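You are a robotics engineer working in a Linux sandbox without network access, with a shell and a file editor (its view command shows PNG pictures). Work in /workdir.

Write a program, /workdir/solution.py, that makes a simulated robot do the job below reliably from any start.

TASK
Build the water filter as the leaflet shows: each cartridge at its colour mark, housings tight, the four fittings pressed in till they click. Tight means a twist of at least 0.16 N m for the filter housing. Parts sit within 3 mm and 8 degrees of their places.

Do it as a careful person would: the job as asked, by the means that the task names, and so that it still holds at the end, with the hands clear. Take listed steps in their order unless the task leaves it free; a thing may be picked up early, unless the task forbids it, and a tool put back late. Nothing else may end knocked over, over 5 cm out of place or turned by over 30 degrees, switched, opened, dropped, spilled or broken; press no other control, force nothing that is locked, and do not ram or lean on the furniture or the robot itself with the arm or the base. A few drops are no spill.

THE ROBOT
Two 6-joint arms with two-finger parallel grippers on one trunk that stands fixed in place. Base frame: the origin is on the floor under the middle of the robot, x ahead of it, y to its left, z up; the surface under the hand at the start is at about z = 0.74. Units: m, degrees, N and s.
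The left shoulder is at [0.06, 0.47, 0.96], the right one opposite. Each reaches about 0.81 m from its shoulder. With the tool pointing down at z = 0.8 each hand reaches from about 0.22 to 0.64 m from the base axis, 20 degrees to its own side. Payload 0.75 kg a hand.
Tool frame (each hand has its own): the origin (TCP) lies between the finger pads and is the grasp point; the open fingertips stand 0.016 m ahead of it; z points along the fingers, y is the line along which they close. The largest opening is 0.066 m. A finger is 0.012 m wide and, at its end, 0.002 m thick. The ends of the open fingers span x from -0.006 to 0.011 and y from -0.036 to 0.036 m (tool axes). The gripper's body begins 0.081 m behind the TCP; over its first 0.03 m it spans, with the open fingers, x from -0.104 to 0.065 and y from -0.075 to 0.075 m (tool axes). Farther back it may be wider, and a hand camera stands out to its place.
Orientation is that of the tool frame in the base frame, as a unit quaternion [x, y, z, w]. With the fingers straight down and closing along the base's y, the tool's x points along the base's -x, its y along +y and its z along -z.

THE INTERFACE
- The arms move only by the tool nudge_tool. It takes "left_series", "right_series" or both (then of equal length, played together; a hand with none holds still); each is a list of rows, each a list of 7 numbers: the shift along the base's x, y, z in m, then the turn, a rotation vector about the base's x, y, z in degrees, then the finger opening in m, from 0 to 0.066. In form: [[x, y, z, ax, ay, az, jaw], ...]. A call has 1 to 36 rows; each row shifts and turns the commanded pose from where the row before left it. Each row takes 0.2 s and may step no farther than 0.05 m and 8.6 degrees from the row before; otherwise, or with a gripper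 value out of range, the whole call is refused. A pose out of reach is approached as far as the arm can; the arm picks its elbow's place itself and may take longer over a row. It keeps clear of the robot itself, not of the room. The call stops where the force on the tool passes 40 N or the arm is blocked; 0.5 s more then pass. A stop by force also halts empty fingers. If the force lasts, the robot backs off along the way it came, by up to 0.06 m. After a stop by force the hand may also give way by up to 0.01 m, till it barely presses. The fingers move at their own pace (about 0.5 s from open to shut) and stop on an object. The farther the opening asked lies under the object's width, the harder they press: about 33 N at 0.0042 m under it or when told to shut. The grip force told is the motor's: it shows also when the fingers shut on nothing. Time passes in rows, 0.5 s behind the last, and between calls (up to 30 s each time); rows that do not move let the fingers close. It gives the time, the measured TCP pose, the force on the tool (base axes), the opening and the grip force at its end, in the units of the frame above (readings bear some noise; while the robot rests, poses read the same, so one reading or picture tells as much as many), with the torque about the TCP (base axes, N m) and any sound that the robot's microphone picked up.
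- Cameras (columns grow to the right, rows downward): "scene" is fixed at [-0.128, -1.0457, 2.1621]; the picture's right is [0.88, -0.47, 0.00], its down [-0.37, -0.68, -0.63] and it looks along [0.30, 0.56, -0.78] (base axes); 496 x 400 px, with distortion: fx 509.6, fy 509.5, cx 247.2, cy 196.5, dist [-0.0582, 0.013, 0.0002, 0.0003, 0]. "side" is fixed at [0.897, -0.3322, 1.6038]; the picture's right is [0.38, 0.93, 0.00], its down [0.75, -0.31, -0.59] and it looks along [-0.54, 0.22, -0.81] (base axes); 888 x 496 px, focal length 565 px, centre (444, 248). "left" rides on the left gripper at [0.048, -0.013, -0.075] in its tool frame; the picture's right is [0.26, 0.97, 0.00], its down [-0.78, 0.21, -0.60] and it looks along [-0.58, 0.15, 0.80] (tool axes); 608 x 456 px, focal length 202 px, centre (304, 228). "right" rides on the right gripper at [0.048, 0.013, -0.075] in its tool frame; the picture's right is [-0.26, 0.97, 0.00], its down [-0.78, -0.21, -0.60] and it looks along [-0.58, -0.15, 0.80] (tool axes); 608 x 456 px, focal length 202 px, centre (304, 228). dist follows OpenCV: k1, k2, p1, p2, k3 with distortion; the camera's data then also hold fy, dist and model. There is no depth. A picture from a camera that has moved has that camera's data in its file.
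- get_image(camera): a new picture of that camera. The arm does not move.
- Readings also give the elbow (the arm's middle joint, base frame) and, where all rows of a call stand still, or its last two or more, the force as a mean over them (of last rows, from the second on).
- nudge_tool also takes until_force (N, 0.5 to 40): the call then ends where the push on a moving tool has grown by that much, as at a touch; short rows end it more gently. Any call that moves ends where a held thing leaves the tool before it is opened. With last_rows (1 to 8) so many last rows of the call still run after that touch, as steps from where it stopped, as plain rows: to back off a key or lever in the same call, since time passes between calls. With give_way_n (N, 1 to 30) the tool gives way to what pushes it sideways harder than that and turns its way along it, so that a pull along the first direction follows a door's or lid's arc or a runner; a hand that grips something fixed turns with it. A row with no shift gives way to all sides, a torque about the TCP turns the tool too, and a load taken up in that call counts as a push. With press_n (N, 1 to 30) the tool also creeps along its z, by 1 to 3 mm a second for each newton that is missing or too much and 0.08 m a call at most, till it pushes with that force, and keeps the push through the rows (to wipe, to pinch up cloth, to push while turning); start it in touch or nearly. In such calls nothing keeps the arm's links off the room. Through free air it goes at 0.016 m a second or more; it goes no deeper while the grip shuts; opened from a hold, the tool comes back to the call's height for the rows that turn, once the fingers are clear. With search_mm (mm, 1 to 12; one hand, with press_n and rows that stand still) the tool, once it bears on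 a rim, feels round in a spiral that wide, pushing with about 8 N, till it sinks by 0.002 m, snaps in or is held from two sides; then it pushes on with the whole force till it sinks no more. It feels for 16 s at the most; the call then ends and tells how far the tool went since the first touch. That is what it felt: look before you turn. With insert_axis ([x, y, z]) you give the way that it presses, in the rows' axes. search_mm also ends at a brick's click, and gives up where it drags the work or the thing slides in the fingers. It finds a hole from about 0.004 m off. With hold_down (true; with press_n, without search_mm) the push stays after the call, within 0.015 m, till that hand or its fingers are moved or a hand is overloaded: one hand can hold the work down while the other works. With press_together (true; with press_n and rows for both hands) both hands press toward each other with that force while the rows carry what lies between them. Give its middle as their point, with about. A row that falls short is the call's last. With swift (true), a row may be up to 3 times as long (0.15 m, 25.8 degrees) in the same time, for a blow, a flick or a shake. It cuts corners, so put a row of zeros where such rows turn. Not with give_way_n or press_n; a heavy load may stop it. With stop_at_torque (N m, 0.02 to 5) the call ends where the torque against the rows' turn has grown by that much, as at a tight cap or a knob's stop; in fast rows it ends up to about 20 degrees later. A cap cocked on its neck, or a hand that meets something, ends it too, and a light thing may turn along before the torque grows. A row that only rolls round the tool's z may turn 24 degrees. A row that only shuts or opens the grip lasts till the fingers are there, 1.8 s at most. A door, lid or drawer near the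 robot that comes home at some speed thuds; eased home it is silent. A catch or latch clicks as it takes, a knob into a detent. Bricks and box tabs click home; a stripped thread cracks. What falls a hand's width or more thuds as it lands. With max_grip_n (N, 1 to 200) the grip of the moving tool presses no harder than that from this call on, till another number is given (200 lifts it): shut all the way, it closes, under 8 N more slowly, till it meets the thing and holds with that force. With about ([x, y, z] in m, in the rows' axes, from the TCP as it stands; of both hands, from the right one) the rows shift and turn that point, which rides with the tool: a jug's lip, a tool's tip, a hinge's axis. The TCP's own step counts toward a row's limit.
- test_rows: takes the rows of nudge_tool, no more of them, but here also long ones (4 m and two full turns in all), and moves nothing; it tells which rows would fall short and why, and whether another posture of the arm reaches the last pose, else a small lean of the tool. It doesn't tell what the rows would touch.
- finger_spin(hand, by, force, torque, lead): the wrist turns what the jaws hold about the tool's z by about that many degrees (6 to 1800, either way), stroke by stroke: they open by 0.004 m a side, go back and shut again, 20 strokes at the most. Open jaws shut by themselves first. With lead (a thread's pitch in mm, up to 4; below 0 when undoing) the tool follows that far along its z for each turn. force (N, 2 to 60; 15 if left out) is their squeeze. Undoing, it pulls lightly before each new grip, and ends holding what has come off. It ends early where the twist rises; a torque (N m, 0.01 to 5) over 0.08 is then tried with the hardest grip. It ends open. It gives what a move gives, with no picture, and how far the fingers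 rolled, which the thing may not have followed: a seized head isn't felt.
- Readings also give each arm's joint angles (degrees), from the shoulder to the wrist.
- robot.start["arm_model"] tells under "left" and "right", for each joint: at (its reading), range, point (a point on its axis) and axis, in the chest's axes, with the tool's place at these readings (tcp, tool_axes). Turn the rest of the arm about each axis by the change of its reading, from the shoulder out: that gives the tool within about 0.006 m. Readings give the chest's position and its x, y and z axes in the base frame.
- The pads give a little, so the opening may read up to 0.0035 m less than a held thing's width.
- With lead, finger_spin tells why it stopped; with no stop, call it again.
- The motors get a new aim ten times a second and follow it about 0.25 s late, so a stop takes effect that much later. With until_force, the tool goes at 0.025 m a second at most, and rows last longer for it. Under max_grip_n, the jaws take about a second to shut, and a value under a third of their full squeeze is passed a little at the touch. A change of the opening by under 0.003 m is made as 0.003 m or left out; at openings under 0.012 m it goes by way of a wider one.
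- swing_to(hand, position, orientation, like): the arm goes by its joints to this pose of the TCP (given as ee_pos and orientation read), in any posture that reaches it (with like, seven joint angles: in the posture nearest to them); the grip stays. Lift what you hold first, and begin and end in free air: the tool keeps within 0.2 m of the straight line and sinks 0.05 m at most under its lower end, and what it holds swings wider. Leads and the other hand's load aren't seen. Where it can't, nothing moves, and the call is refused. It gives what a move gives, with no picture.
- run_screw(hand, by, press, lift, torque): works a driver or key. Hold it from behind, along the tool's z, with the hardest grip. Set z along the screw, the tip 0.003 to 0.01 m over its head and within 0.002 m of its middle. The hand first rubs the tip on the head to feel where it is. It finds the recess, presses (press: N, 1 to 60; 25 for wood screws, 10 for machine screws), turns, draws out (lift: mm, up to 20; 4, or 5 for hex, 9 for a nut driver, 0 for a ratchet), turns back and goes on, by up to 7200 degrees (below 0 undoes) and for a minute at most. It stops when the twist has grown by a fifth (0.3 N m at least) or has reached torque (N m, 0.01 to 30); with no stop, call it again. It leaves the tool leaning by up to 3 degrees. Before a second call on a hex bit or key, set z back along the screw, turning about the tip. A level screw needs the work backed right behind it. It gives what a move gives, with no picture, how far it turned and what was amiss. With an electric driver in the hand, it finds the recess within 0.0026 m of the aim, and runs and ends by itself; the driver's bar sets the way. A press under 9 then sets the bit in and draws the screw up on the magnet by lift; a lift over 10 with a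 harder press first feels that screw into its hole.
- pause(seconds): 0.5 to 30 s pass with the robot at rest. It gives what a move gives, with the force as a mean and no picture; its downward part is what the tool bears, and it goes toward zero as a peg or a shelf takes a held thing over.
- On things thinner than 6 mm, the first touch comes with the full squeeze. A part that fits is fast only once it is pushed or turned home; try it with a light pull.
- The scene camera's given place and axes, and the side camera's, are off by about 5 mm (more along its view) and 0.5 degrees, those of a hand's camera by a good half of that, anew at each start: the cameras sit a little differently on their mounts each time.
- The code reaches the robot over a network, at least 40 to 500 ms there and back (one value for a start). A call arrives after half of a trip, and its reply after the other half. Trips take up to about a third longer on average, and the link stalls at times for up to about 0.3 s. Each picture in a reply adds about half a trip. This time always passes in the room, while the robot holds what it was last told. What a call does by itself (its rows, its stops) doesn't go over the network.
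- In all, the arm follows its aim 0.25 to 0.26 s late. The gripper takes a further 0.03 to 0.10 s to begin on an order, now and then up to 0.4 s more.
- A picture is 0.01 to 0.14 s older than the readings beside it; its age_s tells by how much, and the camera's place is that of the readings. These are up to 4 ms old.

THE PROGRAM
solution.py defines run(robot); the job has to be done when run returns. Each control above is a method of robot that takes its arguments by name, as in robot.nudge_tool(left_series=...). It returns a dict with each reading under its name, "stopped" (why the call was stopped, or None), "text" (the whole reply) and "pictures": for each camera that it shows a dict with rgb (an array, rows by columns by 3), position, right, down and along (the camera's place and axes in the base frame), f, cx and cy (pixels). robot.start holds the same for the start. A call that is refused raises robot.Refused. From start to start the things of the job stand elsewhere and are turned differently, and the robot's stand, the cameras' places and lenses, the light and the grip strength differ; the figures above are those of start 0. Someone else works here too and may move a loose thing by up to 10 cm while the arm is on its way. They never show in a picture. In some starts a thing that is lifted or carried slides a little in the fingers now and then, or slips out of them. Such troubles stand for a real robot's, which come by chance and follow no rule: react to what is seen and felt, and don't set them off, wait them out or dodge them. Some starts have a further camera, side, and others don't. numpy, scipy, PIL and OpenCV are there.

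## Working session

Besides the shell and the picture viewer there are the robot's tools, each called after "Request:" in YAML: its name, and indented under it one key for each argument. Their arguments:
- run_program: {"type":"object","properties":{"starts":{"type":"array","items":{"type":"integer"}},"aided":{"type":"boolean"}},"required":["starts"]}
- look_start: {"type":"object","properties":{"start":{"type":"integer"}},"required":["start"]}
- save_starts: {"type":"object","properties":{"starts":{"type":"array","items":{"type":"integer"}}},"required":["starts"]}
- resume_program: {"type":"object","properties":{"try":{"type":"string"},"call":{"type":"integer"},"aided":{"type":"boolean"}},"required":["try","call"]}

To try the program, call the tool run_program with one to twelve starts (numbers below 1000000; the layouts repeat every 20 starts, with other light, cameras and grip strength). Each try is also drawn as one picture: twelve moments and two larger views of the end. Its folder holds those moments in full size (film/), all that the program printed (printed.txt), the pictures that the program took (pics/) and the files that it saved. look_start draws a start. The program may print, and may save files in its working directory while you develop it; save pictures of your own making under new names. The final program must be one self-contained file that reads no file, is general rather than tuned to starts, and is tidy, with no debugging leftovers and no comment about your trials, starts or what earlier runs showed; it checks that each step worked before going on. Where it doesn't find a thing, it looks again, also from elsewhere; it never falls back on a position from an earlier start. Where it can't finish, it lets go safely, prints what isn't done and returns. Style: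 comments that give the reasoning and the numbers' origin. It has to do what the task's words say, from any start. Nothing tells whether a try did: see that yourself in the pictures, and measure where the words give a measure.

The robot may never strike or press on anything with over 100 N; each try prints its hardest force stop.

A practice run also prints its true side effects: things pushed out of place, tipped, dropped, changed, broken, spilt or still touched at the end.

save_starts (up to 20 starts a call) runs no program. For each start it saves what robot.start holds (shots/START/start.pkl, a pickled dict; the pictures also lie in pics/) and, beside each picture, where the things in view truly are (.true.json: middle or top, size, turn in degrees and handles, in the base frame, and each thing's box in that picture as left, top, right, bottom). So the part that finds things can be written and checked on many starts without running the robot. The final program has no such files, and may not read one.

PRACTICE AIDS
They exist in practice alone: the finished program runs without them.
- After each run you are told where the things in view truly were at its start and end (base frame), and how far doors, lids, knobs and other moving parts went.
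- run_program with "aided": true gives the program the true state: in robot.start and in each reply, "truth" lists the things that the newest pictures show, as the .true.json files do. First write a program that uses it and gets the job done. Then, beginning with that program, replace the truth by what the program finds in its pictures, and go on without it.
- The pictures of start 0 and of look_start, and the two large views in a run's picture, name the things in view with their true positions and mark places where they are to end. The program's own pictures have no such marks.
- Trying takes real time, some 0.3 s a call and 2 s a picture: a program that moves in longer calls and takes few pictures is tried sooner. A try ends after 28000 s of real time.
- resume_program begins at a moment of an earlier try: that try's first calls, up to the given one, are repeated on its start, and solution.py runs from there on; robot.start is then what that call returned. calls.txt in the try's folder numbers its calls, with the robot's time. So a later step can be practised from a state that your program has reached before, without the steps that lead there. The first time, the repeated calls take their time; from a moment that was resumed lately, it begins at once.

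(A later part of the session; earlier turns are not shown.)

Request:
run_program:
  starts: [162,166,167,168,173,174,176,179,160,163]
  aided: false

```text
start 162: the program ran to its end; ended at 1334 s after 498 calls; force stops 0; side effects: none; picture: runs/038_start162/film.png
truly, at the start (base frame, m): housing seal middle [0.321, 0.148, 0.765], turned -90.0 degrees; white sediment cartridge middle [0.44, 0.374, 0.793], turned -171.0 degrees; blue end plug middle [0.363, 0.207, 0.763], turned 105.0 degrees; housing seal middle [0.321, 0.06, 0.765], turned -90.0 degrees; black carbon cartridge middle [0.41, 0.538, 0.758], turned 0.0 degrees; blue end plug middle [0.636, 0.415, 0.752], turned -7.0 degrees; housing seal middle [0.321, -0.028, 0.765], turned -90.0 degrees; orange scale cartridge middle [0.408, 0.275, 0.793], turned -90.0 degrees; blue end plug middle [0.308, 0.346, 0.762], turned 22.0 degrees; filter housing middle [0.511, 0.285, 0.8], turned -90.0 degrees; filter housing middle [0.511, 0.385, 0.8], turned -90.0 degrees; filter housing middle [0.535, -0.163, 0.779], turned 48.0 degrees; chrome spout middle [0.511, -0.28, 0.822], turned -90.0 degrees; black handwheel middle [0.425, -0.249, 0.761], turned -24.0 degrees; inlet elbow middle [0.38, -0.034, 0.759], turned -171.0 degrees; flow meter middle [0.363, -0.088, 0.769], turned -8.0 degrees
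truly, at the end (base frame, m): housing seal middle [0.51, 0.088, 0.787], turned -28.0 degrees; white sediment cartridge middle [0.51, 0.175, 0.829], turned 157.0 degrees; blue end plug middle [0.51, 0.087, 0.871], turned -137.0 degrees; housing seal middle [0.511, 0.174, 0.787], turned 96.0 degrees; black carbon cartridge middle [0.511, 0.088, 0.829], turned -166.0 degrees; blue end plug middle [0.511, 0.001, 0.871], turned -31.0 degrees; housing seal middle [0.511, 0.001, 0.787], turned -11.0 degrees; orange scale cartridge middle [0.511, 0.001, 0.829], turned -15.0 degrees; blue end plug middle [0.51, 0.175, 0.871], turned -79.0 degrees; filter housing middle [0.511, 0.088, 0.84], turned -93.0 degrees; filter housing middle [0.511, 0.175, 0.84], turned -131.0 degrees; filter housing middle [0.511, 0.001, 0.84], turned -133.0 degrees; chrome spout middle [0.526, -0.103, 0.856], turned -90.0 degrees; black handwheel middle [0.463, -0.073, 0.801], turned 107.0 degrees; inlet elbow middle [0.442, 0.132, 0.804], turned -91.0 degrees; flow meter middle [0.451, 0.043, 0.801], turned -92.0 degrees
The filter is built.

start 166: the program ran to its end; ended at 2936 s after 839 calls; force stops 0; side effects: none; picture: runs/038_start166/film.png
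truly, at the start (base frame, m): housing seal middle [0.371, 0.148, 0.765], turned -90.0 degrees; white sediment cartridge middle [0.52, 0.377, 0.793], turned -94.0 degrees; blue end plug middle [0.412, 0.367, 0.763], turned -79.0 degrees; housing seal middle [0.371, 0.06, 0.765], turned -90.0 degrees; black carbon cartridge middle [0.469, 0.449, 0.793], turned -96.0 degrees; blue end plug middle [0.466, 0.33, 0.763], turned -108.0 degrees; housing seal middle [0.371, -0.028, 0.765], turned -90.0 degrees; orange scale cartridge middle [0.437, 0.262, 0.793], turned 158.0 degrees; blue end plug middle [0.337, 0.397, 0.763], turned -8.0 degrees; filter housing middle [0.584, 0.296, 0.779], turned -2.0 degrees; filter housing middle [0.612, 0.391, 0.778], turned 76.0 degrees; filter housing middle [0.561, -0.165, 0.8], turned -90.0 degrees; chrome spout middle [0.561, -0.28, 0.822], turned -90.0 degrees; black handwheel middle [0.318, -0.231, 0.755], turned 26.0 degrees; inlet elbow middle [0.503, -0.183, 0.759], turned 71.0 degrees; flow meter middle [0.405, -0.306, 0.769], turned 162.0 degrees
truly, at the end (base frame, m): housing seal middle [0.559, 0.09, 0.787], turned -142.0 degrees; white sediment cartridge middle [0.559, 0.177, 0.829], turned -103.0 degrees; blue end plug middle [0.559, 0.177, 0.871], turned -87.0 degrees; housing seal middle [0.559, 0.177, 0.787], turned -105.0 degrees; black carbon cartridge middle [0.559, 0.09, 0.829], turned -90.0 degrees; blue end plug middle [0.559, 0.09, 0.871], turned -101.0 degrees; housing seal middle [0.559, 0.004, 0.787], turned -180.0 degrees; orange scale cartridge middle [0.56, 0.003, 0.829], turned 112.0 degrees; blue end plug middle [0.56, 0.003, 0.871], turned 16.0 degrees; filter housing middle [0.559, 0.091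, 0.84], turned -163.0 degrees; filter housing middle [0.559, 0.178, 0.84], turned 77.0 degrees; filter housing middle [0.56, 0.004, 0.84], turned -42.0 degrees; chrome spout middle [0.601, -0.078, 0.782], turned -115.0 degrees; black handwheel middle [0.317, -0.231, 0.755], turned 25.0 degrees; inlet elbow middle [0.491, 0.134, 0.804], turned -89.0 degrees; flow meter middle [0.499, 0.046, 0.801], turned -90.0 degrees
Stopped: the spout is not to be found.
Not done: handwheel, spout

start 167: the program ran to its end; ended at 1208 s after 479 calls; force stops 0; side effects: none; picture: runs/038_start167/film.png
truly, at the start (base frame, m): housing seal middle [0.321, 0.198, 0.765], turned -90.0 degrees; white sediment cartridge middle [0.408, 0.399, 0.793], turned -90.0 degrees; blue end plug middle [0.583, 0.327, 0.752], turned 172.0 degrees; housing seal middle [0.321, 0.11, 0.765], turned -90.0 degrees; black carbon cartridge middle [0.304, 0.468, 0.793], turned 36.0 degrees; blue end plug middle [0.348, 0.391, 0.763], turned -52.0 degrees; housing seal middle [0.321, 0.022, 0.765], turned -90.0 degrees; orange scale cartridge middle [0.408, 0.325, 0.793], turned -90.0 degrees; blue end plug middle [0.645, 0.385, 0.752], turned -83.0 degrees; filter housing middle [0.511, 0.335, 0.8], turned -90.0 degrees; filter housing middle [0.511, 0.435, 0.8], turned -90.0 degrees; filter housing middle [0.472, -0.124, 0.779], turned 38.0 degrees; chrome spout middle [0.511, -0.23, 0.822], turned -90.0 degrees; black handwheel middle [0.348, -0.269, 0.761], turned 15.0 degrees; inlet elbow middle [0.546, -0.193, 0.759], turned 1.0 degrees; flow meter middle [0.374, -0.215, 0.769], turned 96.0 degrees
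truly, at the end (base frame, m): housing seal middle [0.51, 0.137, 0.787], turned -146.0 degrees; white sediment cartridge middle [0.511, 0.224, 0.829], turned -71.0 degrees; blue end plug middle [0.51, 0.224, 0.871], turned 110.0 degrees; housing seal middle [0.511, 0.225, 0.787], turned 112.0 degrees; black carbon cartridge middle [0.51, 0.137, 0.829], turned 1.0 degrees; blue end plug middle [0.51, 0.137, 0.871], turned -107.0 degrees; housing seal middle [0.51, 0.051, 0.787], turned -88.0 degrees; orange scale cartridge middle [0.51, 0.051, 0.829], turned -78.0 degrees; blue end plug middle [0.51, 0.051, 0.871], turned 25.0 degrees; filter housing middle [0.51, 0.137, 0.84], turned -151.0 degrees; filter housing middle [0.51, 0.224, 0.84], turned -123.0 degrees; filter housing middle [0.51, 0.05, 0.84], turned 158.0 degrees; chrome spout middle [0.524, -0.053, 0.856], turned -90.0 degrees; black handwheel middle [0.462, -0.023, 0.801], turned -170.0 degrees; inlet elbow middle [0.442, 0.182, 0.804], turned -90.0 degrees; flow meter middle [0.45, 0.093, 0.801], turned -90.0 degrees
The filter is built.

start 168: the program ran to its end; ended at 2103 s after 674 calls; force stops 0; side effects: none; picture: runs/038_start168/film.png
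truly, at the start (base frame, m): housing seal middle [0.321, 0.098, 0.765], turned -90.0 degrees; white sediment cartridge middle [0.445, 0.26, 0.793], turned -160.0 degrees; blue end plug middle [0.387, 0.258, 0.763], turned -177.0 degrees; housing seal middle [0.321, 0.01, 0.765], turned -90.0 degrees; black carbon cartridge middle [0.388, 0.397, 0.793], turned 149.0 degrees; blue end plug middle [0.453, 0.328, 0.763], turned -177.0 degrees; housing seal middle [0.321, -0.078, 0.765], turned -90.0 degrees; orange scale cartridge middle [0.389, 0.142, 0.793], turned -21.0 degrees; blue end plug middle [0.381, 0.213, 0.763], turned -121.0 degrees; filter housing middle [0.537, 0.229, 0.778], turned -40.0 degrees; filter housing middle [0.529, 0.36, 0.779], turned 33.0 degrees; filter housing middle [0.484, -0.239, 0.779], turned -26.0 degrees; chrome spout middle [0.511, -0.33, 0.822], turned -90.0 degrees; black handwheel middle [0.326, -0.334, 0.761], turned 11.0 degrees; inlet elbow middle [0.411, -0.347, 0.759], turned 9.0 degrees; flow meter middle [0.581, -0.228, 0.758], turned -8.0 degrees
truly, at the end (base frame, m): housing seal middle [0.51, 0.038, 0.787], turned -106.0 degrees; white sediment cartridge middle [0.51, 0.125, 0.829], turned 172.0 degrees; blue end plug middle [0.51, -0.049, 0.871], turned -156.0 degrees; housing seal middle [0.51, -0.049, 0.787], turned 166.0 degrees; black carbon cartridge middle [0.51, 0.038, 0.829], turned 138.0 degrees; blue end plug middle [0.51, 0.038, 0.871], turned -151.0 degrees; housing seal middle [0.51, 0.125, 0.787], turned -66.0 degrees; orange scale cartridge middle [0.51, -0.049, 0.829], turned 4.0 degrees; blue end plug middle [0.51, 0.125, 0.871], turned -103.0 degrees; filter housing middle [0.537, 0.229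, 0.778], turned -40.0 degrees; filter housing middle [0.618, -0.003, 0.779], turned 45.0 degrees; filter housing middle [0.484, -0.239, 0.779], turned -26.0 degrees; chrome spout middle [0.511, -0.33, 0.822], turned -90.0 degrees; black handwheel middle [0.326, -0.334, 0.761], turned 11.0 degrees; inlet elbow middle [0.411, -0.347, 0.759], turned 8.0 degrees; flow meter middle [0.581, -0.228, 0.758], turned -8.0 degrees
Stopped: the housing is not to be found.
Not done: housing, housing, housing, handwheel, elbow, meter, spout

start 173: the program ran to its end; ended at 1424 s after 526 calls; force stops 0; side effects: none; picture: runs/038_start173/film.png
truly, at the start (base frame, m): housing seal middle [0.371, 0.198, 0.765], turned -90.0 degrees; white sediment cartridge middle [0.427, 0.408, 0.793], turned -99.0 degrees; blue end plug middle [0.432, 0.274, 0.763], turned 102.0 degrees; housing seal middle [0.371, 0.11, 0.765], turned -90.0 degrees; black carbon cartridge middle [0.348, 0.487, 0.793], turned 11.0 degrees; blue end plug middle [0.677, 0.4, 0.752], turned 171.0 degrees; housing seal middle [0.371, 0.022, 0.765], turned -90.0 degrees; orange scale cartridge middle [0.382, 0.328, 0.793], turned -100.0 degrees; blue end plug middle [0.363, 0.406, 0.763], turned 75.0 degrees; filter housing middle [0.552, 0.343, 0.779], turned -20.0 degrees; filter housing middle [0.561, 0.435, 0.8], turned -90.0 degrees; filter housing middle [0.561, -0.115, 0.8], turned -90.0 degrees; chrome spout middle [0.561, -0.23, 0.822], turned -90.0 degrees; black handwheel middle [0.35, -0.069, 0.761], turned 9.0 degrees; inlet elbow middle [0.503, -0.268, 0.759], turned -90.0 degrees; flow meter middle [0.476, -0.18, 0.769], turned 179.0 degrees
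truly, at the end (base frame, m): housing seal middle [0.556, 0.14, 0.787], turned -118.0 degrees; white sediment cartridge middle [0.556, 0.227, 0.829], turned -113.0 degrees; blue end plug middle [0.557, 0.14, 0.871], turned 113.0 degrees; housing seal middle [0.556, 0.227, 0.787], turned 145.0 degrees; black carbon cartridge middle [0.557, 0.14, 0.829], turned 25.0 degrees; blue end plug middle [0.557, 0.053, 0.871], turned -129.0 degrees; housing seal middle [0.557, 0.053, 0.787], turned -3.0 degrees; orange scale cartridge middle [0.557, 0.053, 0.829], turned -24.0 degrees; blue end plug middle [0.556, 0.227, 0.871], turned -21.0 degrees; filter housing middle [0.556, 0.227, 0.84], turned 136.0 degrees; filter housing middle [0.556, 0.14, 0.84], turned -71.0 degrees; filter housing middle [0.557, 0.053, 0.84], turned -43.0 degrees; chrome spout middle [0.571, -0.05, 0.856], turned -92.0 degrees; black handwheel middle [0.51, -0.021, 0.801], turned -139.0 degrees; inlet elbow middle [0.488, 0.183, 0.804], turned -89.0 degrees; flow meter middle [0.497, 0.095, 0.801], turned -88.0 degrees
The filter is built.

start 174: the program ran to its end; ended at 1507 s after 510 calls; force stops 0; side effects: none; picture: runs/038_start174/film.png
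truly, at the start (base frame, m): housing seal middle [0.371, 0.098, 0.765], turned -90.0 degrees; white sediment cartridge middle [0.442, 0.298, 0.793], turned 163.0 degrees; blue end plug middle [0.411, 0.208, 0.763], turned -81.0 degrees; housing seal middle [0.371, 0.01, 0.765], turned -90.0 degrees; black carbon cartridge middle [0.493, 0.489, 0.758], turned 1.0 degrees; blue end plug middle [0.455, 0.353, 0.763], turned -175.0 degrees; housing seal middle [0.371, -0.078, 0.765], turned -90.0 degrees; orange scale cartridge middle [0.458, 0.225, 0.793], turned -90.0 degrees; blue end plug middle [0.542, 0.324, 0.763], turned -116.0 degrees; filter housing middle [0.523, 0.228, 0.779], turned 177.0 degrees; filter housing middle [0.644, 0.287, 0.774], turned 51.0 degrees; filter housing middle [0.574, -0.237, 0.779], turned -77.0 degrees; chrome spout middle [0.561, -0.33, 0.822], turned -90.0 degrees; black handwheel middle [0.432, -0.006, 0.761], turned -103.0 degrees; inlet elbow middle [0.495, -0.298, 0.759], turned 179.0 degrees; flow meter middle [0.346, -0.264, 0.769], turned 12.0 degrees
truly, at the end (base frame, m): housing seal middle [0.56, 0.038, 0.787], turned -154.0 degrees; white sediment cartridge middle [0.56, 0.125, 0.829], turned -163.0 degrees; blue end plug middle [0.56, -0.049, 0.871], turned -129.0 degrees; housing seal middle [0.56, 0.125, 0.787], turned 55.0 degrees; black carbon cartridge middle [0.56, 0.038, 0.829], turned -30.0 degrees; blue end plug middle [0.56, 0.125, 0.871], turned 44.0 degrees; housing seal middle [0.56, -0.049, 0.787], turned -137.0 degrees; orange scale cartridge middle [0.56, -0.049, 0.829], turned -51.0 degrees; blue end plug middle [0.56, 0.038, 0.871], turned -100.0 degrees; filter housing middle [0.56,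 0.038, 0.84], turned 174.0 degrees; filter housing middle [0.56, 0.125, 0.84], turned 120.0 degrees; filter housing middle [0.56, -0.049, 0.84], turned -154.0 degrees; chrome spout middle [0.576, -0.153, 0.856], turned -86.0 degrees; black handwheel middle [0.512, -0.122, 0.801], turned -132.0 degrees; inlet elbow middle [0.492, 0.082, 0.804], turned -90.0 degrees; flow meter middle [0.5, -0.006, 0.801], turned -93.0 degrees
The filter is built.

start 176: the program ran to its end; ended at 1421 s after 544 calls; force stops 0; side effects: none; picture: runs/038_start176/film.png
truly, at the start (base frame, m): housing seal middle [0.371, 0.148, 0.765], turned -90.0 degrees; white sediment cartridge middle [0.476, 0.332, 0.793], turned -179.0 degrees; blue end plug middle [0.43, 0.188, 0.763], turned -31.0 degrees; housing seal middle [0.371, 0.06, 0.765], turned -90.0 degrees; black carbon cartridge middle [0.402, 0.467, 0.793], turned -108.0 degrees; blue end plug middle [0.636, 0.297, 0.751], turned -167.0 degrees; housing seal middle [0.371, -0.028, 0.765], turned -90.0 degrees; orange scale cartridge middle [0.39, 0.286, 0.793], turned 170.0 degrees; blue end plug middle [0.385, 0.368, 0.763], turned -146.0 degrees; filter housing middle [0.561, 0.285, 0.8], turned -90.0 degrees; filter housing middle [0.537, 0.392, 0.779], turned -37.0 degrees; filter housing middle [0.526, -0.224, 0.779], turned -13.0 degrees; chrome spout middle [0.561, -0.28, 0.822], turned -90.0 degrees; black handwheel middle [0.444, 0.048, 0.761], turned -33.0 degrees; inlet elbow middle [0.376, -0.228, 0.759], turned 11.0 degrees; flow meter middle [0.683, -0.211, 0.758], turned -171.0 degrees
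truly, at the end (base frame, m): housing seal middle [0.559, 0.088, 0.787], turned -141.0 degrees; white sediment cartridge middle [0.558, 0.175, 0.829], turned 140.0 degrees; blue end plug middle [0.558, 0.088, 0.871], turned -37.0 degrees; housing seal middle [0.558, 0.175, 0.787], turned 53.0 degrees; black carbon cartridge middle [0.559, 0.088, 0.829], turned -110.0 degrees; blue end plug middle [0.559, 0.002, 0.871], turned -154.0 degrees; housing seal middle [0.559, 0.002, 0.787], turned -137.0 degrees; orange scale cartridge middle [0.559, 0.001, 0.829], turned 119.0 degrees; blue end plug middle [0.558, 0.176, 0.871], turned 144.0 degrees; filter housing middle [0.559, 0.088, 0.84], turned -84.0 degrees; filter housing middle [0.558, 0.175, 0.84], turned 59.0 degrees; filter housing middle [0.56, 0.001, 0.84], turned -42.0 degrees; chrome spout middle [0.573, -0.102, 0.856], turned -93.0 degrees; black handwheel middle [0.512, -0.072, 0.801], turned -33.0 degrees; inlet elbow middle [0.49, 0.132, 0.804], turned -90.0 degrees; flow meter middle [0.499, 0.044, 0.801], turned -89.0 degrees
The filter is built.

start 179: the program ran to its end; ended at 3024 s after 805 calls; force stops 0; side effects: none; picture: runs/038_start179/film.png
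truly, at the start (base frame, m): housing seal middle [0.421, 0.048, 0.765], turned -90.0 degrees; white sediment cartridge middle [0.5, 0.26, 0.793], turned -10.0 degrees; blue end plug middle [0.385, 0.173, 0.763], turned 0.0 degrees; housing seal middle [0.421, -0.04, 0.765], turned -90.0 degrees; black carbon cartridge middle [0.406, 0.369, 0.793], turned -15.0 degrees; blue end plug middle [0.442, 0.192, 0.763], turned 33.0 degrees; housing seal middle [0.421, -0.128, 0.765], turned -90.0 degrees; orange scale cartridge middle [0.531, 0.202, 0.793], turned -11.0 degrees; blue end plug middle [0.394, 0.266, 0.763], turned -111.0 degrees; filter housing middle [0.646, 0.217, 0.778], turned 67.0 degrees; filter housing middle [0.611, 0.285, 0.8], turned -90.0 degrees; filter housing middle [0.611, -0.265, 0.8], turned -90.0 degrees; chrome spout middle [0.611, -0.38, 0.822], turned -90.0 degrees; black handwheel middle [0.487, -0.132, 0.761], turned -6.0 degrees; inlet elbow middle [0.451, -0.369, 0.759], turned -172.0 degrees; flow meter middle [0.522, -0.315, 0.769], turned 113.0 degrees
truly, at the end (base frame, m): housing seal middle [0.607, 0.074, 0.787], turned -115.0 degrees; white sediment cartridge middle [0.607, 0.074, 0.829], turned 37.0 degrees; blue end plug middle [0.607, 0.074, 0.871], turned -53.0 degrees; housing seal middle [0.608, -0.099, 0.787], turned -111.0 degrees; black carbon cartridge middle [0.607, -0.013, 0.829], turned -119.0 degrees; blue end plug middle [0.608, -0.1, 0.871], turned 21.0 degrees; housing seal middle [0.607, -0.013, 0.787], turned -44.0 degrees; orange scale cartridge middle [0.608, -0.1, 0.829], turned -115.0 degrees; blue end plug middle [0.607, -0.013, 0.871], turned 157.0 degrees; filter housing middle [0.607,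 0.074, 0.84], turned -175.0 degrees; filter housing middle [0.607, -0.013, 0.84], turned -76.0 degrees; filter housing middle [0.608, -0.1, 0.84], turned -56.0 degrees; chrome spout middle [0.666, -0.198, 0.786], turned -82.0 degrees; black handwheel middle [0.486, -0.132, 0.761], turned -6.0 degrees; inlet elbow middle [0.539, 0.031, 0.804], turned -90.0 degrees; flow meter middle [0.548, -0.057, 0.801], turned -92.0 degrees
Stopped: it is taking too long.
Not done: handwheel, spout

start 160: the program ran to its end; ended at 3034 s after 838 calls; force stops 1, the hardest at 43 N; side effects: none; picture: runs/038_start160/film.png
truly, at the start (base frame, m): housing seal middle [0.321, -0.002, 0.765], turned -90.0 degrees; white sediment cartridge middle [0.425, 0.189, 0.793], turned 14.0 degrees; blue end plug middle [0.3, 0.262, 0.763], turned -130.0 degrees; housing seal middle [0.321, -0.09, 0.765], turned -90.0 degrees; black carbon cartridge middle [0.409, 0.321, 0.793], turned 151.0 degrees; blue end plug middle [0.364, 0.055, 0.763], turned -105.0 degrees; housing seal middle [0.321, -0.178, 0.765], turned -90.0 degrees; orange scale cartridge middle [0.431, 0.128, 0.793], turned -18.0 degrees; blue end plug middle [0.387, 0.249, 0.763], turned 130.0 degrees; filter housing middle [0.504, 0.13, 0.779], turned -89.0 degrees; filter housing middle [0.539, 0.252, 0.779], turned -1.0 degrees; filter housing middle [0.469, -0.311, 0.779], turned 57.0 degrees; chrome spout middle [0.511, -0.43, 0.822], turned -90.0 degrees; black handwheel middle [0.386, -0.117, 0.761], turned -110.0 degrees; inlet elbow middle [0.326, -0.454, 0.759], turned 94.0 degrees; flow meter middle [0.367, -0.317, 0.769], turned 68.0 degrees
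truly, at the end (base frame, m): housing seal middle [0.509, 0.029, 0.787], turned -59.0 degrees; white sediment cartridge middle [0.51, 0.029, 0.829], turned 25.0 degrees; blue end plug middle [0.511, -0.145, 0.871], turned -80.0 degrees; housing seal middle [0.511, -0.145, 0.787], turned -117.0 degrees; black carbon cartridge middle [0.51, -0.058, 0.829], turned 41.0 degrees; blue end plug middle [0.51, -0.057, 0.871], turned -116.0 degrees; housing seal middle [0.51, -0.057, 0.787], turned -112.0 degrees; orange scale cartridge middle [0.511, -0.145, 0.829], turned -57.0 degrees; blue end plug middle [0.51, 0.03, 0.871], turned 83.0 degrees; filter housing middle [0.509, 0.029, 0.84], turned 118.0 degrees; filter housing middle [0.511, -0.145, 0.84], turned 40.0 degrees; filter housing middle [0.51, -0.058, 0.84], turned 163.0 degrees; chrome spout middle [0.573, -0.223, 0.78], turned -80.0 degrees; black handwheel middle [0.386, -0.116, 0.761], turned -110.0 degrees; inlet elbow middle [0.441, -0.015, 0.804], turned -88.0 degrees; flow meter middle [0.45, -0.102, 0.801], turned -89.0 degrees
Stopped: it is taking too long.
Not done: handwheel, spout

start 163: the program ran to its end; ended at 1684 s after 630 calls; force stops 0; side effects: none; picture: runs/038_start163/film.png
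truly, at the start (base frame, m): housing seal middle [0.421, -0.002, 0.765], turned -90.0 degrees; white sediment cartridge middle [0.507, 0.183, 0.793], turned -52.0 degrees; blue end plug middle [0.445, 0.161, 0.763], turned 156.0 degrees; housing seal middle [0.421, -0.09, 0.765], turned -90.0 degrees; black carbon cartridge middle [0.528, 0.276, 0.793], turned 28.0 degrees; blue end plug middle [0.496, 0.043, 0.763], turned -154.0 degrees; housing seal middle [0.421, -0.178, 0.765], turned -90.0 degrees; orange scale cartridge middle [0.389, 0.122, 0.793], turned 115.0 degrees; blue end plug middle [0.399, 0.216, 0.763], turned 118.0 degrees; filter housing middle [0.611, 0.135, 0.8], turned -90.0 degrees; filter housing middle [0.613, 0.231, 0.779], turned 36.0 degrees; filter housing middle [0.722, -0.319, 0.768], turned 28.0 degrees; chrome spout middle [0.611, -0.43, 0.822], turned -90.0 degrees; black handwheel middle [0.559, -0.392, 0.761], turned -35.0 degrees; inlet elbow middle [0.504, -0.073, 0.759], turned -157.0 degrees; flow meter middle [0.482, -0.14, 0.769], turned -9.0 degrees
truly, at the end (base frame, m): housing seal middle [0.607, 0.029, 0.787], turned -94.0 degrees; white sediment cartridge middle [0.607, 0.03, 0.829], turned -21.0 degrees; blue end plug middle [0.61, -0.144, 0.871], turned 38.0 degrees; housing seal middle [0.609, -0.144, 0.787], turned -86.0 degrees; black carbon cartridge middle [0.608, -0.057, 0.829], turned -13.0 degrees; blue end plug middle [0.608, -0.058, 0.871], turned -167.0 degrees; housing seal middle [0.608, -0.058, 0.787], turned -64.0 degrees; orange scale cartridge middle [0.61, -0.144, 0.829], turned 79.0 degrees; blue end plug middle [0.607, 0.029, 0.871], turned 39.0 degrees; filter housing middle [0.61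, -0.144, 0.84], turned -49.0 degrees; filter housing middle [0.607, 0.03, 0.84], turned 160.0 degrees; filter housing middle [0.608, -0.057, 0.84], turned -8.0 degrees; chrome spout middle [0.625, -0.248, 0.856], turned -89.0 degrees; black handwheel middle [0.563, -0.218, 0.801], turned -12.0 degrees; inlet elbow middle [0.539, -0.015, 0.804], turned -86.0 degrees; flow meter middle [0.549, -0.102, 0.801], turned -89.0 degrees
The filter is built.
```

```bash
cd /workdir; for s in 160 166 179; do echo == $s; grep -n -i "snap\|click\|thud\|left the\|stopp" runs/038_start$s/calls.txt | cut -c1-200 | tail -14; done; head -5 runs/038_start160/calls.txt | cut -c1-300; ls runs/038_start160 runs/038_start160/film; ls runs/038_start160/pics | wc -l
```

```text
== 160
== 166
== 179
1 1.1 s swing_to
2 2.0 s swing_to
3 2.1 s get_image
4 7.4 s nudge_tool
5 7.5 s get_image
runs/038_start160:
calls.txt
film
film.png
pics
printed.txt
solution.py

runs/038_start160/film:
00_0s.png
01_62s.png
02_160s.png
03_267s.png
04_412s.png
05_646s.png
06_1014s.png
07_1251s.png
08_1561s.png
09_1964s.png
10_2427s.png
11_3034s.png
524
```

View /workdir/runs/038_start160/film.png

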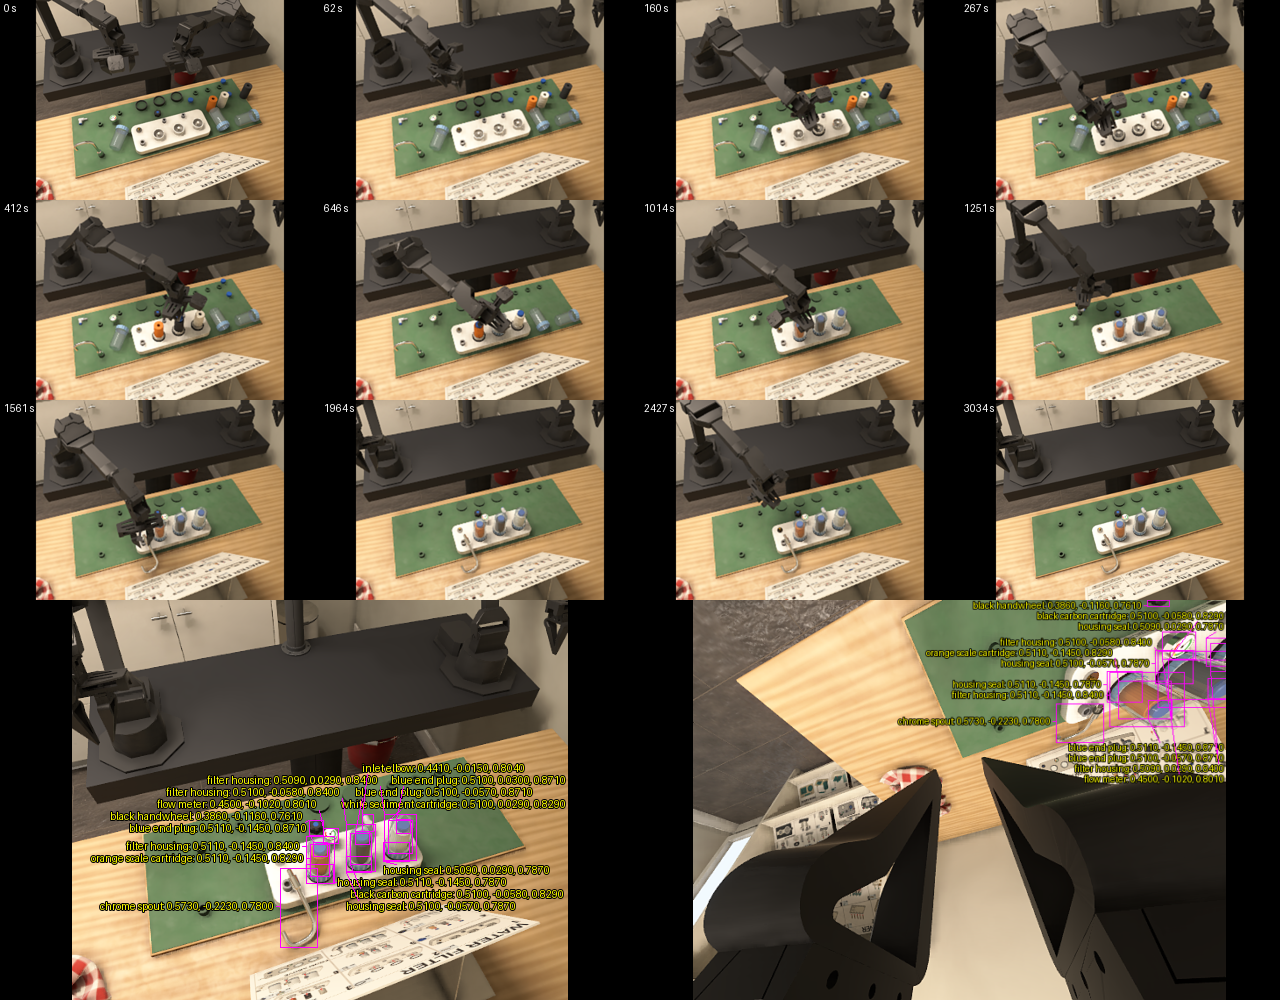

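```bash
cd /workdir && grep -n "^def press" -A62 solution.py; grep -n "def install" -A75 solution.py
```

```text
1684:def press(arm, spot):
1685-    """Pushes a fitting home, harder and harder till it clicks; that takes 12 to 18 N."""
1686-    insert(arm, spot)
1687-    for force in (5, 12, 18, 24, 30, 36):
1688-        if push(arm, aim(arm, spot), force, may_stop=True) or arm.part.fitted:
1689-            return
1690-
1691-
1692-def hook(arm, spot):
1693-    """Puts a seal over its neck like a tyre: the far side first, drawn against the neck, then the pinched side."""
1694-    def at(out, height, tilt):
1695-        return spot.tipped(aim(arm, spot), out, height, tilt)
1696-
1697-    tilt = next((tilt for tilt in (18, 15) if slack(arm.joints(at(4, 15, tilt))) > -3 * DEG), spot.tilt)
1698-    for deeper in range(3):
1699-        arm.line(at(4, 15, tilt), rest=2)
1700-        inspect(arm)
1701-        arm.settle(at(4, 15, tilt), 1)
1702-        push(arm, at(4, 0.135 * tilt - deeper, tilt), 0)                # two thirds of the far half are below the rim
1703-        pull = 1.5 * place(at(0, 0, 0) - at(1, 0, 0))
1704-        push(arm, at(0, -1.5, tilt), 2.5, pull)                         # the rim centres the flanks
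1705-        if norm(place(arm.tool() - at(0, 0, tilt))[:2]) < 5:            # else the pull has found no hold
1706-            push(arm, at(0, -4, 0), 2, pull)
1707-            return
1708-    raise Trouble('the seal does not go over the neck')
1709-
1710-
1711-def tamp(arm, tools):
1712-    """Rubs lightly along tool poses with the fingertips as far apart as a seal's walls."""
1713-    arm.jaw = 50.0
1714-    travel(arm, shift(15 * Z) @ tools[0])
1715-    arm.line(tools[0], rest=2)
1716-    arm.settle(tools[0], 0.8)
1717-    arm.world.jolt(0.5)
1718-    arm.follow(arm.joints(tools[1:]), 0.04, rest=2, free=False, bend=arm.bend(-1.5 * Z, place(tools[-1])))
1719-    arm.line(shift(40 * Z) @ arm.tool(), rest=2)
1720-    arm.jaw = OPEN
1721-
1722-
1723-def sweep(arm, seat, grasp, to, turned, pace, **options):
1724-    """Turns the hand round a housing's axis to an azimuth; clockwise it sinks with the thread. Gives the angle gone."""
1725-    def azimuth():
1726-        return heading(invert(seat.pose) @ arm.tool() @ invert(grasp))
1727-
1728-    start = azimuth()
1729-    angles = np.linspace(start, to, int(abs(to - start) / (3 * DEG)) + 2)[1:]
1730-    heights = THREAD * np.maximum(1 - (turned + np.maximum(start - angles, 0)) / HOME, 0)
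1731-    arm.follow(arm.joints(shift(heights[:, None] * Z) @ seat.pose @ turn(Z, angles) @ grasp), pace, free=False, **options)
1732-    return start - azimuth()
1733-
1734-
1735-# ------------------------------------------------------------------- the job
1736-PARK = np.array([0, -30, 115, 0, 80, 0]) * DEG
1737-# The left hand's poses for a look round (the right hand's are mirrored): place, then in degrees the heading
1738-# away from the arm's own, the lean from upright, and the roll. They vary so as to calibrate the arm.
1739-SURVEY = [((20, 150, 230), 0, 5, 0), ((60, 90, 190), 20, 30, 0), ((40, 120, 210), -20, 15, 70), ((110, 60, 190), -25, 45, 0),
1740-          ((210, 230, 220), 0, 25, -50), ((200, 360, 220), 10, 20, 20), ((30, 420, 200), 20, 10, -30), ((-10, 290, 200), 0, 10, 0)]
1741-# Parts with telling colours are sought first, so that they are masked when the others are.
1742-STOCK = [CARTRIDGES[2], *[PLUG] * 3, *[HOUSING] * 3, CARTRIDGES[1], *[SEAL] * 3, CARTRIDGES[0], WHEEL, ELBOW, METER, SPOUT]
1743-STATIONS = np.array(list(product((30, 250), range(-440, 441, 220), [0])))      # where a search looks
1744-# A seal on its seat, and the ways it can hang on the neck instead: tilted by so much, sunk, and off towards its low side.
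1745-HANGING = np.array([UPRIGHT] + [yaw @ shift((aside, 0, 18)) @ turn(Y, tilt * DEG) @ shift(-sunk * Z) for yaw in TURNS[::3]
1746-                                for tilt, sunk, aside in ((10, 4, 0), (20, 2, 1), (33, 1, 1), (36, 1, 8), (34, 3, 16))])
2075:    def install(self, part, goal, skill):
2076-        """Brings a part to its place and makes sure that it sits there."""
2077-        if skill is hook:
2078-            goal = self.bed(part, goal)
2079-        elif not part.fitted:
2080-            arm = self.bring(part, goal, skill)
2081-            if skill is press and not part.fitted:
2082-                raise Trouble(f'the {part.kind.name} did not click')
2083-            if skill is lower and part.kind is not HOUSING:
2084-                self.check(arm, part, goal)
2085-        part.pose, part.fitted = goal.pose, True
2086-
2087-    def screw(self, housing, neck):
2088-        """Turns a housing on in brisk strokes, and for the last part in short steps, till it is tight.
2089-
2090-        The twist reads up to 0.17 N m from the wrist's friction alone. Over the last 30 degrees it rises to about
2091-        0.4 N m, and then comes a hard stop, where a light grip slips before the manifold is dragged round.
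2092-        """
2093-        world, seat = self.world, Spot(shift(neck + 40 * Z), world=self.world)
2094-        arm, grasp, longest = best_stroke(world, self.arms, seat)
2095-        start = shift(THREAD * max(1 - housing.turned / HOME, 0) * Z) @ seat.pose @ grasp
2096-        arm.jaw, short, strain = OPEN, 7 * DEG, 0.0
2097-        self.move(arm, start @ shift(-50 * Z))
2098-        arm.look()
2099-        arm.line(start, rest=2)
2100-        while strain < 0.35:
2101-            if housing.turned > HOME + 500 * DEG:
2102-                raise Trouble('the housing does not get tight')
2103-            azimuth = min(longest / 2, max(HOME - housing.turned, 25 * DEG))
2104-            sweep(arm, seat, grasp, azimuth, housing.turned, 1, rest=2)
2105-            world.jolt(0.3)
2106-            arm.look()
2107-            arm.grip(0)
2108-            while strain < 0.35 and azimuth > short / 2 - longest / 2:
2109-                left = HOME - 25 * DEG - housing.turned
2110-                brisk = left > short
2111-                azimuth = max(azimuth - max(left, short), -longest / 2)
2112-                housing.turned += sweep(arm, seat, grasp, azimuth, housing.turned, 1 if brisk else 0.3, rest=1 if brisk else 2,
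2113-                                        bend=arm.bend(-2 * Z, place(seat.pose)), max_grip_n=200 if brisk else 20)
2114-                if not arm.holds(52):
2115-                    raise Trouble('the fingers missed the housing')
2116-                strain = 0.0 if brisk else max(strain + arm.twist - 0.24, 0)      # single readings scatter by 0.1
2117-            arm.relax()
2118-            arm.grip(OPEN)
2119-        housing.pose, housing.tight = seat.pose, True
2120-        let_go(arm, OPEN, 50)
2121-        world.jolt(2)
2122-        next(self.looks(carry(world.manifold, np.array([*SOCKETS['meter'], DECK]))))
2123-
2124-    def steps(self):
2125-        """The leaflet's steps in their order: kind of part, spot and skill. The middle neck is the hardest to get at.
2126-
2127-        The spout's tube rolls by up to 4 degrees to the left in the pads as it is lifted, and is fast once it has clicked.
2128-        """
2129-        def spot(at, z, lift, depth, yaw=0, tilt=0):
2130-            return Spot(shift((*at[:2], z)) @ turn(Z, yaw * DEG), lift, depth, world=self.world, tilt=tilt)
2131-
2132-        necks, marks = ([row[k] for k in (1, 0, 2)] for row in (NECKS, self.marks))
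2133-        return ([(SEAL, spot(neck, NECK_TOP, 17, 0, tilt=12), hook) for neck in necks]
2134-                + [(mark, spot(neck, 36, 32, 22), lower) for neck, mark in zip(necks, marks)]
2135-                + [(PLUG, spot(neck, 108, 22, 12), lower) for neck in necks]
2136-                + [(HOUSING, spot(neck, 40 + THREAD, 92, 5.4), lower) for neck in necks]
2137-                + [(ELBOW, spot(SOCKETS['elbow'], 31.6, 26, 16, 180), press), (METER, spot(SOCKETS['meter'], 31.6, 26, 16), press),
2138-                   (SPOUT, spot(SOCKETS['spout'], 31, 38, 16, -92), press), (WHEEL, spot(SOCKETS['wheel'], 40, 23, 13), press)])
2139-
2140-    def do(self, kind, goal, skill):
2141-        loose = [part for part in self.world.parts if part.kind is kind and not part.fitted]
2142-        if loose:
2143-            part = min(loose, key=lambda part: self.effort(part, goal) + 100 * part.lost)
2144-            part.verified, part.oriented = False, kind not in (METER, SPOUT)       # it may have been brushed since
2145-            self.persist(self.install, part, goal, skill)
2146-            if kind is HOUSING:
2147-                self.persist(self.screw, part, place(goal.local) * [1, 1, 0])
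2148-
2149-    def retire(self):
2150-        """Leaves the hands empty and clear of the work. A part for which no place is found goes straight down."""
```

```bash
cd /workdir && ls runs/038_start160/pics | head -6; cat runs/038_start160/pics/$(ls runs/038_start160/pics | grep json | sed -n 100p) | head -c 600; echo; python3 - <<'E'
import glob,json,re,cv2,numpy as np
for s in (160,166,179,168):
    calls=[l.split() for l in open(f'runs/038_start{s}/calls.txt')]
    imgs=[(int(c[0]),float(c[1])) for c in calls if c[3]=='get_image']
    ps=sorted(glob.glob(f'runs/038_start{s}/pics/*.png'))
    print(s,len(imgs),len(ps),ps[3:6])
E
grep -n "^def insert" -A32 solution.py; grep -n "^def push" -A30 solution.py;  grep -n "^def inspect" -A40 solution.py; grep -n "def bring" -A45 solution.py; grep -n "def recover" -A40 solution.py; grep -n "def persist" -A22 solution.py; grep -n "def put" -A25 solution.py
```

```text
000_left.json
000_left.png
000_right.json
000_right.png
000_scene.json
000_scene.png
{"position": [0.4326, -0.0049, 0.91], "right": [-0.4299, 0.8925, -0.1366], "down": [0.2301, 0.2546, 0.9393], "along": [0.8731, 0.3724, -0.3148], "f": 202.5, "cx": 304.0, "cy": 228.0, "age_s": 0.092}
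160 258 262 ['runs/038_start160/pics/000_side.png', 'runs/038_start160/pics/003_left.png', 'runs/038_start160/pics/006_right.png']
166 288 292 ['runs/038_start166/pics/000_side.png', 'runs/038_start166/pics/003_left.png', 'runs/038_start166/pics/006_right.png']
179 253 257 ['runs/038_start179/pics/000_side.png', 'runs/038_start179/pics/003_left.png', 'runs/038_start179/pics/006_right.png']
168 240 244 ['runs/038_start168/pics/000_side.png', 'runs/038_start168/pics/003_left.png', 'runs/038_start168/pics/006_right.png']
1654:def insert(arm, spot):
1655-    """Lowers the held part into its fit. Where it stays on the rim it is lifted and tried a little aside."""
1656-    for count, offset in enumerate(TAPS):
1657-        arm.line(aim(arm, spot, spot.depth + 2.5, offset), rest=2)
1658-        if above(arm.part, spot) < spot.depth + 8:
1659-            if count % 4 == 1:
1660-                arm.world.jolt(0.5)
1661-                inspect(arm)
1662-            arm.settle(aim(arm, spot, spot.depth + 2.5, offset), 0.8)
1663-            push(arm, aim(arm, spot, max(spot.depth - 7, 0), offset), 1.5)
1664-        height = above(arm.part, spot) - spot.depth
1665-        if height > 4:                                                  # an early touch: it has slid down in the fingers
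1666-            arm.slid(shift(-height * Z) @ arm.part.pose)
1667-            break
1668-        if height < -3:
1669-            inspect(arm)
1670-            if above(arm.part, spot) < spot.depth - 2.5 and norm(place(arm.part.pose - spot.pose)[:2]) < 6.5:
1671-                return
1672-    arm.line(aim(arm, spot, spot.lift))
1673-    raise Trouble(f'the {arm.part.kind.name} does not go in')
1674-
1675-
1676-def lower(arm, spot):
1677-    """Puts the held part down on the board or into a loose fit."""
1678-    if spot.depth:
1679-        insert(arm, spot)
1680-    if above(arm.part, spot) > 1.5:
1681-        push(arm, aim(arm, spot), 1)
1682-
1683-
1684-def press(arm, spot):
1685-    """Pushes a fitting home, harder and harder till it clicks; that takes 12 to 18 N."""
1686-    insert(arm, spot)
1594:def push(arm, tool, force, aside=0.0, **options):
1595-    """Moves the held part to where it may touch, bearing down on it with this force, and perhaps aside."""
1596-    arm.world.jolt(0.15)
1597-    return arm.line(tool, 0.15, rest=2, free=False, bend=arm.bend(aside - force * Z, place(arm.part.pose)), **options)
1598-
1599-
1600-def inspect(arm):
1601-    """Finds how the part sits in the fingers: about as it was taken, as it was last seen, or slipped."""
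1602-    part, world = arm.part, arm.world
1603-    if not arm.holds(part.kind.width[arm.row]):
1604-        raise Trouble(f'the {part.kind.name} slipped out of the fingers')
1605-    view = arm.look()
1606-    if part.kind is SPOUT:                                              # too little of it is in view; touch has to tell
1607-        return
1608-    pads, taken = arm.tool() @ shift(PAD + 10 * Z), arm.tool() @ arm.taken
1609-    give = doubt(pads, taken, (0.5, 0.3, 0.5), (0.7, 1, 0.7))
1610-    if part.kind is SEAL:                                               # it droops from the pinch
1611-        pinch = axes(np.cross(pads[:3, 1], taken[:3, 2]), pads[:3, 1], taken[:3, 2], place(pads))
1612-        give = doubt(pinch, taken, (2, 0.3, 0.6), (2.5, 2, 2))
1613-    # It may have slid down between the pads by up to some 25 mm. A freer fit has to beat what it gains by chance.
1614-    slid = shift(np.arange(0, 25, 8)[:, None] * (pads[2, 1] * pads[:3, 1] - Z)) @ taken
1615-    fits = [fit(world, [view], part, pose, give, (2.5, 1.2)) for pose in (taken, part.pose)]
1616-    fits += [fit(world, [view], part, pose, doubt(pads, pose, (2.5, 0.5, 2.5), (2, 7, 2)), (6, 2.5, 1.2)) for pose in slid]
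1617-    shares, poses, _ = map(np.array, zip(*fits))
1618-    chance = np.r_[0, 0.15, [0.38] * len(slid)]
1619-    best = np.argmax(shares * (1 - chance) + 0.3 * colour_score([Evidence(view, world, part)], part.shape, poses))
1620-    if shares[best] > 0.26:
1621-        part.pose, arm.held = poses[best], invert(arm.tool()) @ poses[best]
1622-    if part.kind is METER:
1623-        arm.regard(read_dial(world, [view], part))
1624-
1600:def inspect(arm):
1601-    """Finds how the part sits in the fingers: about as it was taken, as it was last seen, or slipped."""
1602-    part, world = arm.part, arm.world
1603-    if not arm.holds(part.kind.width[arm.row]):
1604-        raise Trouble(f'the {part.kind.name} slipped out of the fingers')
1605-    view = arm.look()
1606-    if part.kind is SPOUT:                                              # too little of it is in view; touch has to tell
1607-        return
1608-    pads, taken = arm.tool() @ shift(PAD + 10 * Z), arm.tool() @ arm.taken
1609-    give = doubt(pads, taken, (0.5, 0.3, 0.5), (0.7, 1, 0.7))
1610-    if part.kind is SEAL:                                               # it droops from the pinch
1611-        pinch = axes(np.cross(pads[:3, 1], taken[:3, 2]), pads[:3, 1], taken[:3, 2], place(pads))
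1612-        give = doubt(pinch, taken, (2, 0.3, 0.6), (2.5, 2, 2))
1613-    # It may have slid down between the pads by up to some 25 mm. A freer fit has to beat what it gains by chance.
1614-    slid = shift(np.arange(0, 25, 8)[:, None] * (pads[2, 1] * pads[:3, 1] - Z)) @ taken
1615-    fits = [fit(world, [view], part, pose, give, (2.5, 1.2)) for pose in (taken, part.pose)]
1616-    fits += [fit(world, [view], part, pose, doubt(pads, pose, (2.5, 0.5, 2.5), (2, 7, 2)), (6, 2.5, 1.2)) for pose in slid]
1617-    shares, poses, _ = map(np.array, zip(*fits))
1618-    chance = np.r_[0, 0.15, [0.38] * len(slid)]
1619-    best = np.argmax(shares * (1 - chance) + 0.3 * colour_score([Evidence(view, world, part)], part.shape, poses))
1620-    if shares[best] > 0.26:
1621-        part.pose, arm.held = poses[best], invert(arm.tool()) @ poses[best]
1622-    if part.kind is METER:
1623-        arm.regard(read_dial(world, [view], part))
1624-
1625-
1626-def draw(arm):
1627-    """Lifts the part that has just been taken. Gives whether it came.
1628-
1629-    The arm gives unevenly, so a plain pull on a stem that sticks in its hole turns into a side load, which locks
1630-    the stem and can drag the board. So a stem is first lifted only a little, and if it lags it is pulled straight up.
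1631-    """
1632-    start, stem = arm.tool(), bool(arm.part.kind.holders) and arm.part.pose[2, 2] > 0.9
1633-    for height, lag in [(9, 4.5)] * int(stem) + [(28, 9)]:
1634-        goal = shift(height * Z) @ start
1635-        for force in (0, 5, 8, 11):
1636-            arm.line(goal, 0.4, rest=2, free=not force, bend=arm.bend(force * Z, place(arm.part.pose)))
1637-            if place(goal - arm.tool())[2] < lag:
1638-                break
1639-        else:
1640-            arm.part.vain.append(start[:3, 2])
1964:    def bring(self, part, goal, skill, patience=2):
1965-        """Takes a part to its goal, by stopovers if need be, and puts it in with the skill. Plans anew after each step."""
1966-        spots, enough = [goal], 8
1967-        for _ in range(20):
1968-            upright = part.pose[2, 2] > 0.9 and not any(arm.part for arm in self.arms)
1969-            if part.lost or (upright and not part.verified and not part.oriented):
1970-                self.hunt(part)
1971-            try:
1972-                enough, arm, row, spots = route(self.world, self.arms, part, goal, spots[:-1], enough + 1)
1973-            except Blocked:
1974-                if not patience or any(arm.part for arm in self.arms):
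1975-                    raise
1976-                self.make_room(part, goal, patience - 1)
1977-                continue
1978-            if not arm.part:
1979-                self.pick(arm, part, row)
1980-            elif self.hover(arm, spots[0]):
1981-                spot = spots.pop(0)
1982-                final = spot is goal and (part.oriented or skill is lower)
1983-                self.put(arm, spot, skill if final else lower)
1984-                if final:
1985-                    return arm
1986-        raise Trouble(f'the {part.kind.name} does not get to its place')
1987-
1988-    def possible(self, part, goal, without):
1989-        """Whether the part could be brought to its goal if some others were gone."""
1990-        parts, self.world.parts = self.world.parts, [other for other in self.world.parts if other not in without]
1991-        try:
1992-            return bool(route(self.world, self.arms, part, goal, enough=40))
1993-        except Blocked:
1994-            return False
1995-        finally:
1996-            self.world.parts = parts
1997-
1998-    def effort(self, part, goal):
1999-        """The cost of bringing a part in one go; where that cannot be, a high one."""
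2000-        here, there = (np.array([grasp_costs(self.world, arm, part, spot).min(1) for arm in self.arms])
2001-                       for spot in (Spot(part.pose), goal))
2002-        return goal.cost + min((here + there).min(), 30 + here.min())
2003-
2004-    def make_room(self, part, goal, patience):
2005-        """Puts aside a loose part that keeps this one from its goal."""
2006-        near = sorted((other for other in self.world.parts if other is not part and not other.fitted),
2007-                      key=lambda other: norm(other.middle - [part.middle, place(goal.pose)]).min() - other.shape.radius)[:4]
2008-        for count, other in enumerate(near):
2009-            if self.possible(part, goal, near[:count + 1]):
2019:    def recover(self):
2020-        """After trouble: a part that is still held is put down, to be taken anew, and a hand near the work backs off."""
2021-        for arm in self.arms:
2022-            part, arm.rows = arm.part, []
2023-            arm.reset_aim()
2024-            if part and not part.fitted and arm.holds(part.kind.width[arm.row]):
2025-                spot = min(islice(stopovers(self.world, part, [(shift(-place(part.pose)) @ part.pose, 40)]), 120),
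2026-                           key=lambda spot: spot.cost + 2 * spot.depth + placing_costs(self.world, arm, spot).min())
2027-                if not self.hover(arm, spot):
2028-                    raise Trouble(f'no place to put down the {part.kind.name}')
2029-                self.put(arm, spot, lower)
2030-            elif part or arm.clearance(arm.tool()[None], arm.width, [], 20)[0] < 12:
2031-                let_go(arm, arm.width + 14, 45)
2032-                if part and not part.fitted:
2033-                    part.lost, part.misses = True, part.misses + 1
2034-
2035-    def persist(self, action, *arguments):
2036-        """Tries something up to eight times."""
2037-        for attempt in range(8):
2038-            try:
2039-                if attempt:
2040-                    self.recover()
2041-                return action(*arguments)
2042-            except self.faults as trouble:
2043-                last = trouble
2044-        raise last
2045-
2046-    # -- the steps
2047-    def check(self, arm, part, seat):
2048-        """Makes sure by pictures that the part is on its seat."""
2049-        self.seek(part, [arm.look()], [seat.pose])
2050-        if part.quality < 0.4 or not seated(part, seat):
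2051-            part.pose = seat.pose
2052-            self.hunt(part)
2053-            if not seated(part, seat):
2054-                raise Trouble(f'the {part.kind.name} does not sit right')
2055-
2056-    def bed(self, seal, goal):
2057-        """Gets a seal over its neck and down to the deck, which it may fail to drop to."""
2058-        seat = Spot(shift((DECK - NECK_TOP) * Z) @ goal.local, world=self.world)
2059-        for _ in range(10):
2035:    def persist(self, action, *arguments):
2036-        """Tries something up to eight times."""
2037-        for attempt in range(8):
2038-            try:
2039-                if attempt:
2040-                    self.recover()
2041-                return action(*arguments)
2042-            except self.faults as trouble:
2043-                last = trouble
2044-        raise last
2045-
2046-    # -- the steps
2047-    def check(self, arm, part, seat):
2048-        """Makes sure by pictures that the part is on its seat."""
2049-        self.seek(part, [arm.look()], [seat.pose])
2050-        if part.quality < 0.4 or not seated(part, seat):
2051-            part.pose = seat.pose
2052-            self.hunt(part)
2053-            if not seated(part, seat):
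2054-                raise Trouble(f'the {part.kind.name} does not sit right')
2055-
2056-    def bed(self, seal, goal):
2057-        """Gets a seal over its neck and down to the deck, which it may fail to drop to."""
1954:    def put(self, arm, spot, skill):
1955-        part = arm.part
1956-        skill(arm, spot)
1957-        let_go(arm, part.kind.jaw[arm.row], part.kind.back[arm.row])
1958-        part.pose = spot.pose if spot.world else resting(self.world, part.shape, spot.pose)
1959-        part.misses, part.vain = 0, []
1960-        part.oriented &= part.kind is not METER                         # it may roll or turn as it is let go
1961-        lean = 3 if spot.depth else 0.3                                 # the board pins its height and tilt
1962-        part.spread = doubt(shift(part.middle), part.pose, (1.5, 1.5, lean / 3), (lean, lean, 5))
1963-
1964-    def bring(self, part, goal, skill, patience=2):
1965-        """Takes a part to its goal, by stopovers if need be, and puts it in with the skill. Plans anew after each step."""
1966-        spots, enough = [goal], 8
1967-        for _ in range(20):
1968-            upright = part.pose[2, 2] > 0.9 and not any(arm.part for arm in self.arms)
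1969-            if part.lost or (upright and not part.verified and not part.oriented):
1970-                self.hunt(part)
1971-            try:
1972-                enough, arm, row, spots = route(self.world, self.arms, part, goal, spots[:-1], enough + 1)
1973-            except Blocked:
1974-                if not patience or any(arm.part for arm in self.arms):
1975-                    raise
1976-                self.make_room(part, goal, patience - 1)
1977-                continue
1978-            if not arm.part:
1979-                self.pick(arm, part, row)
```

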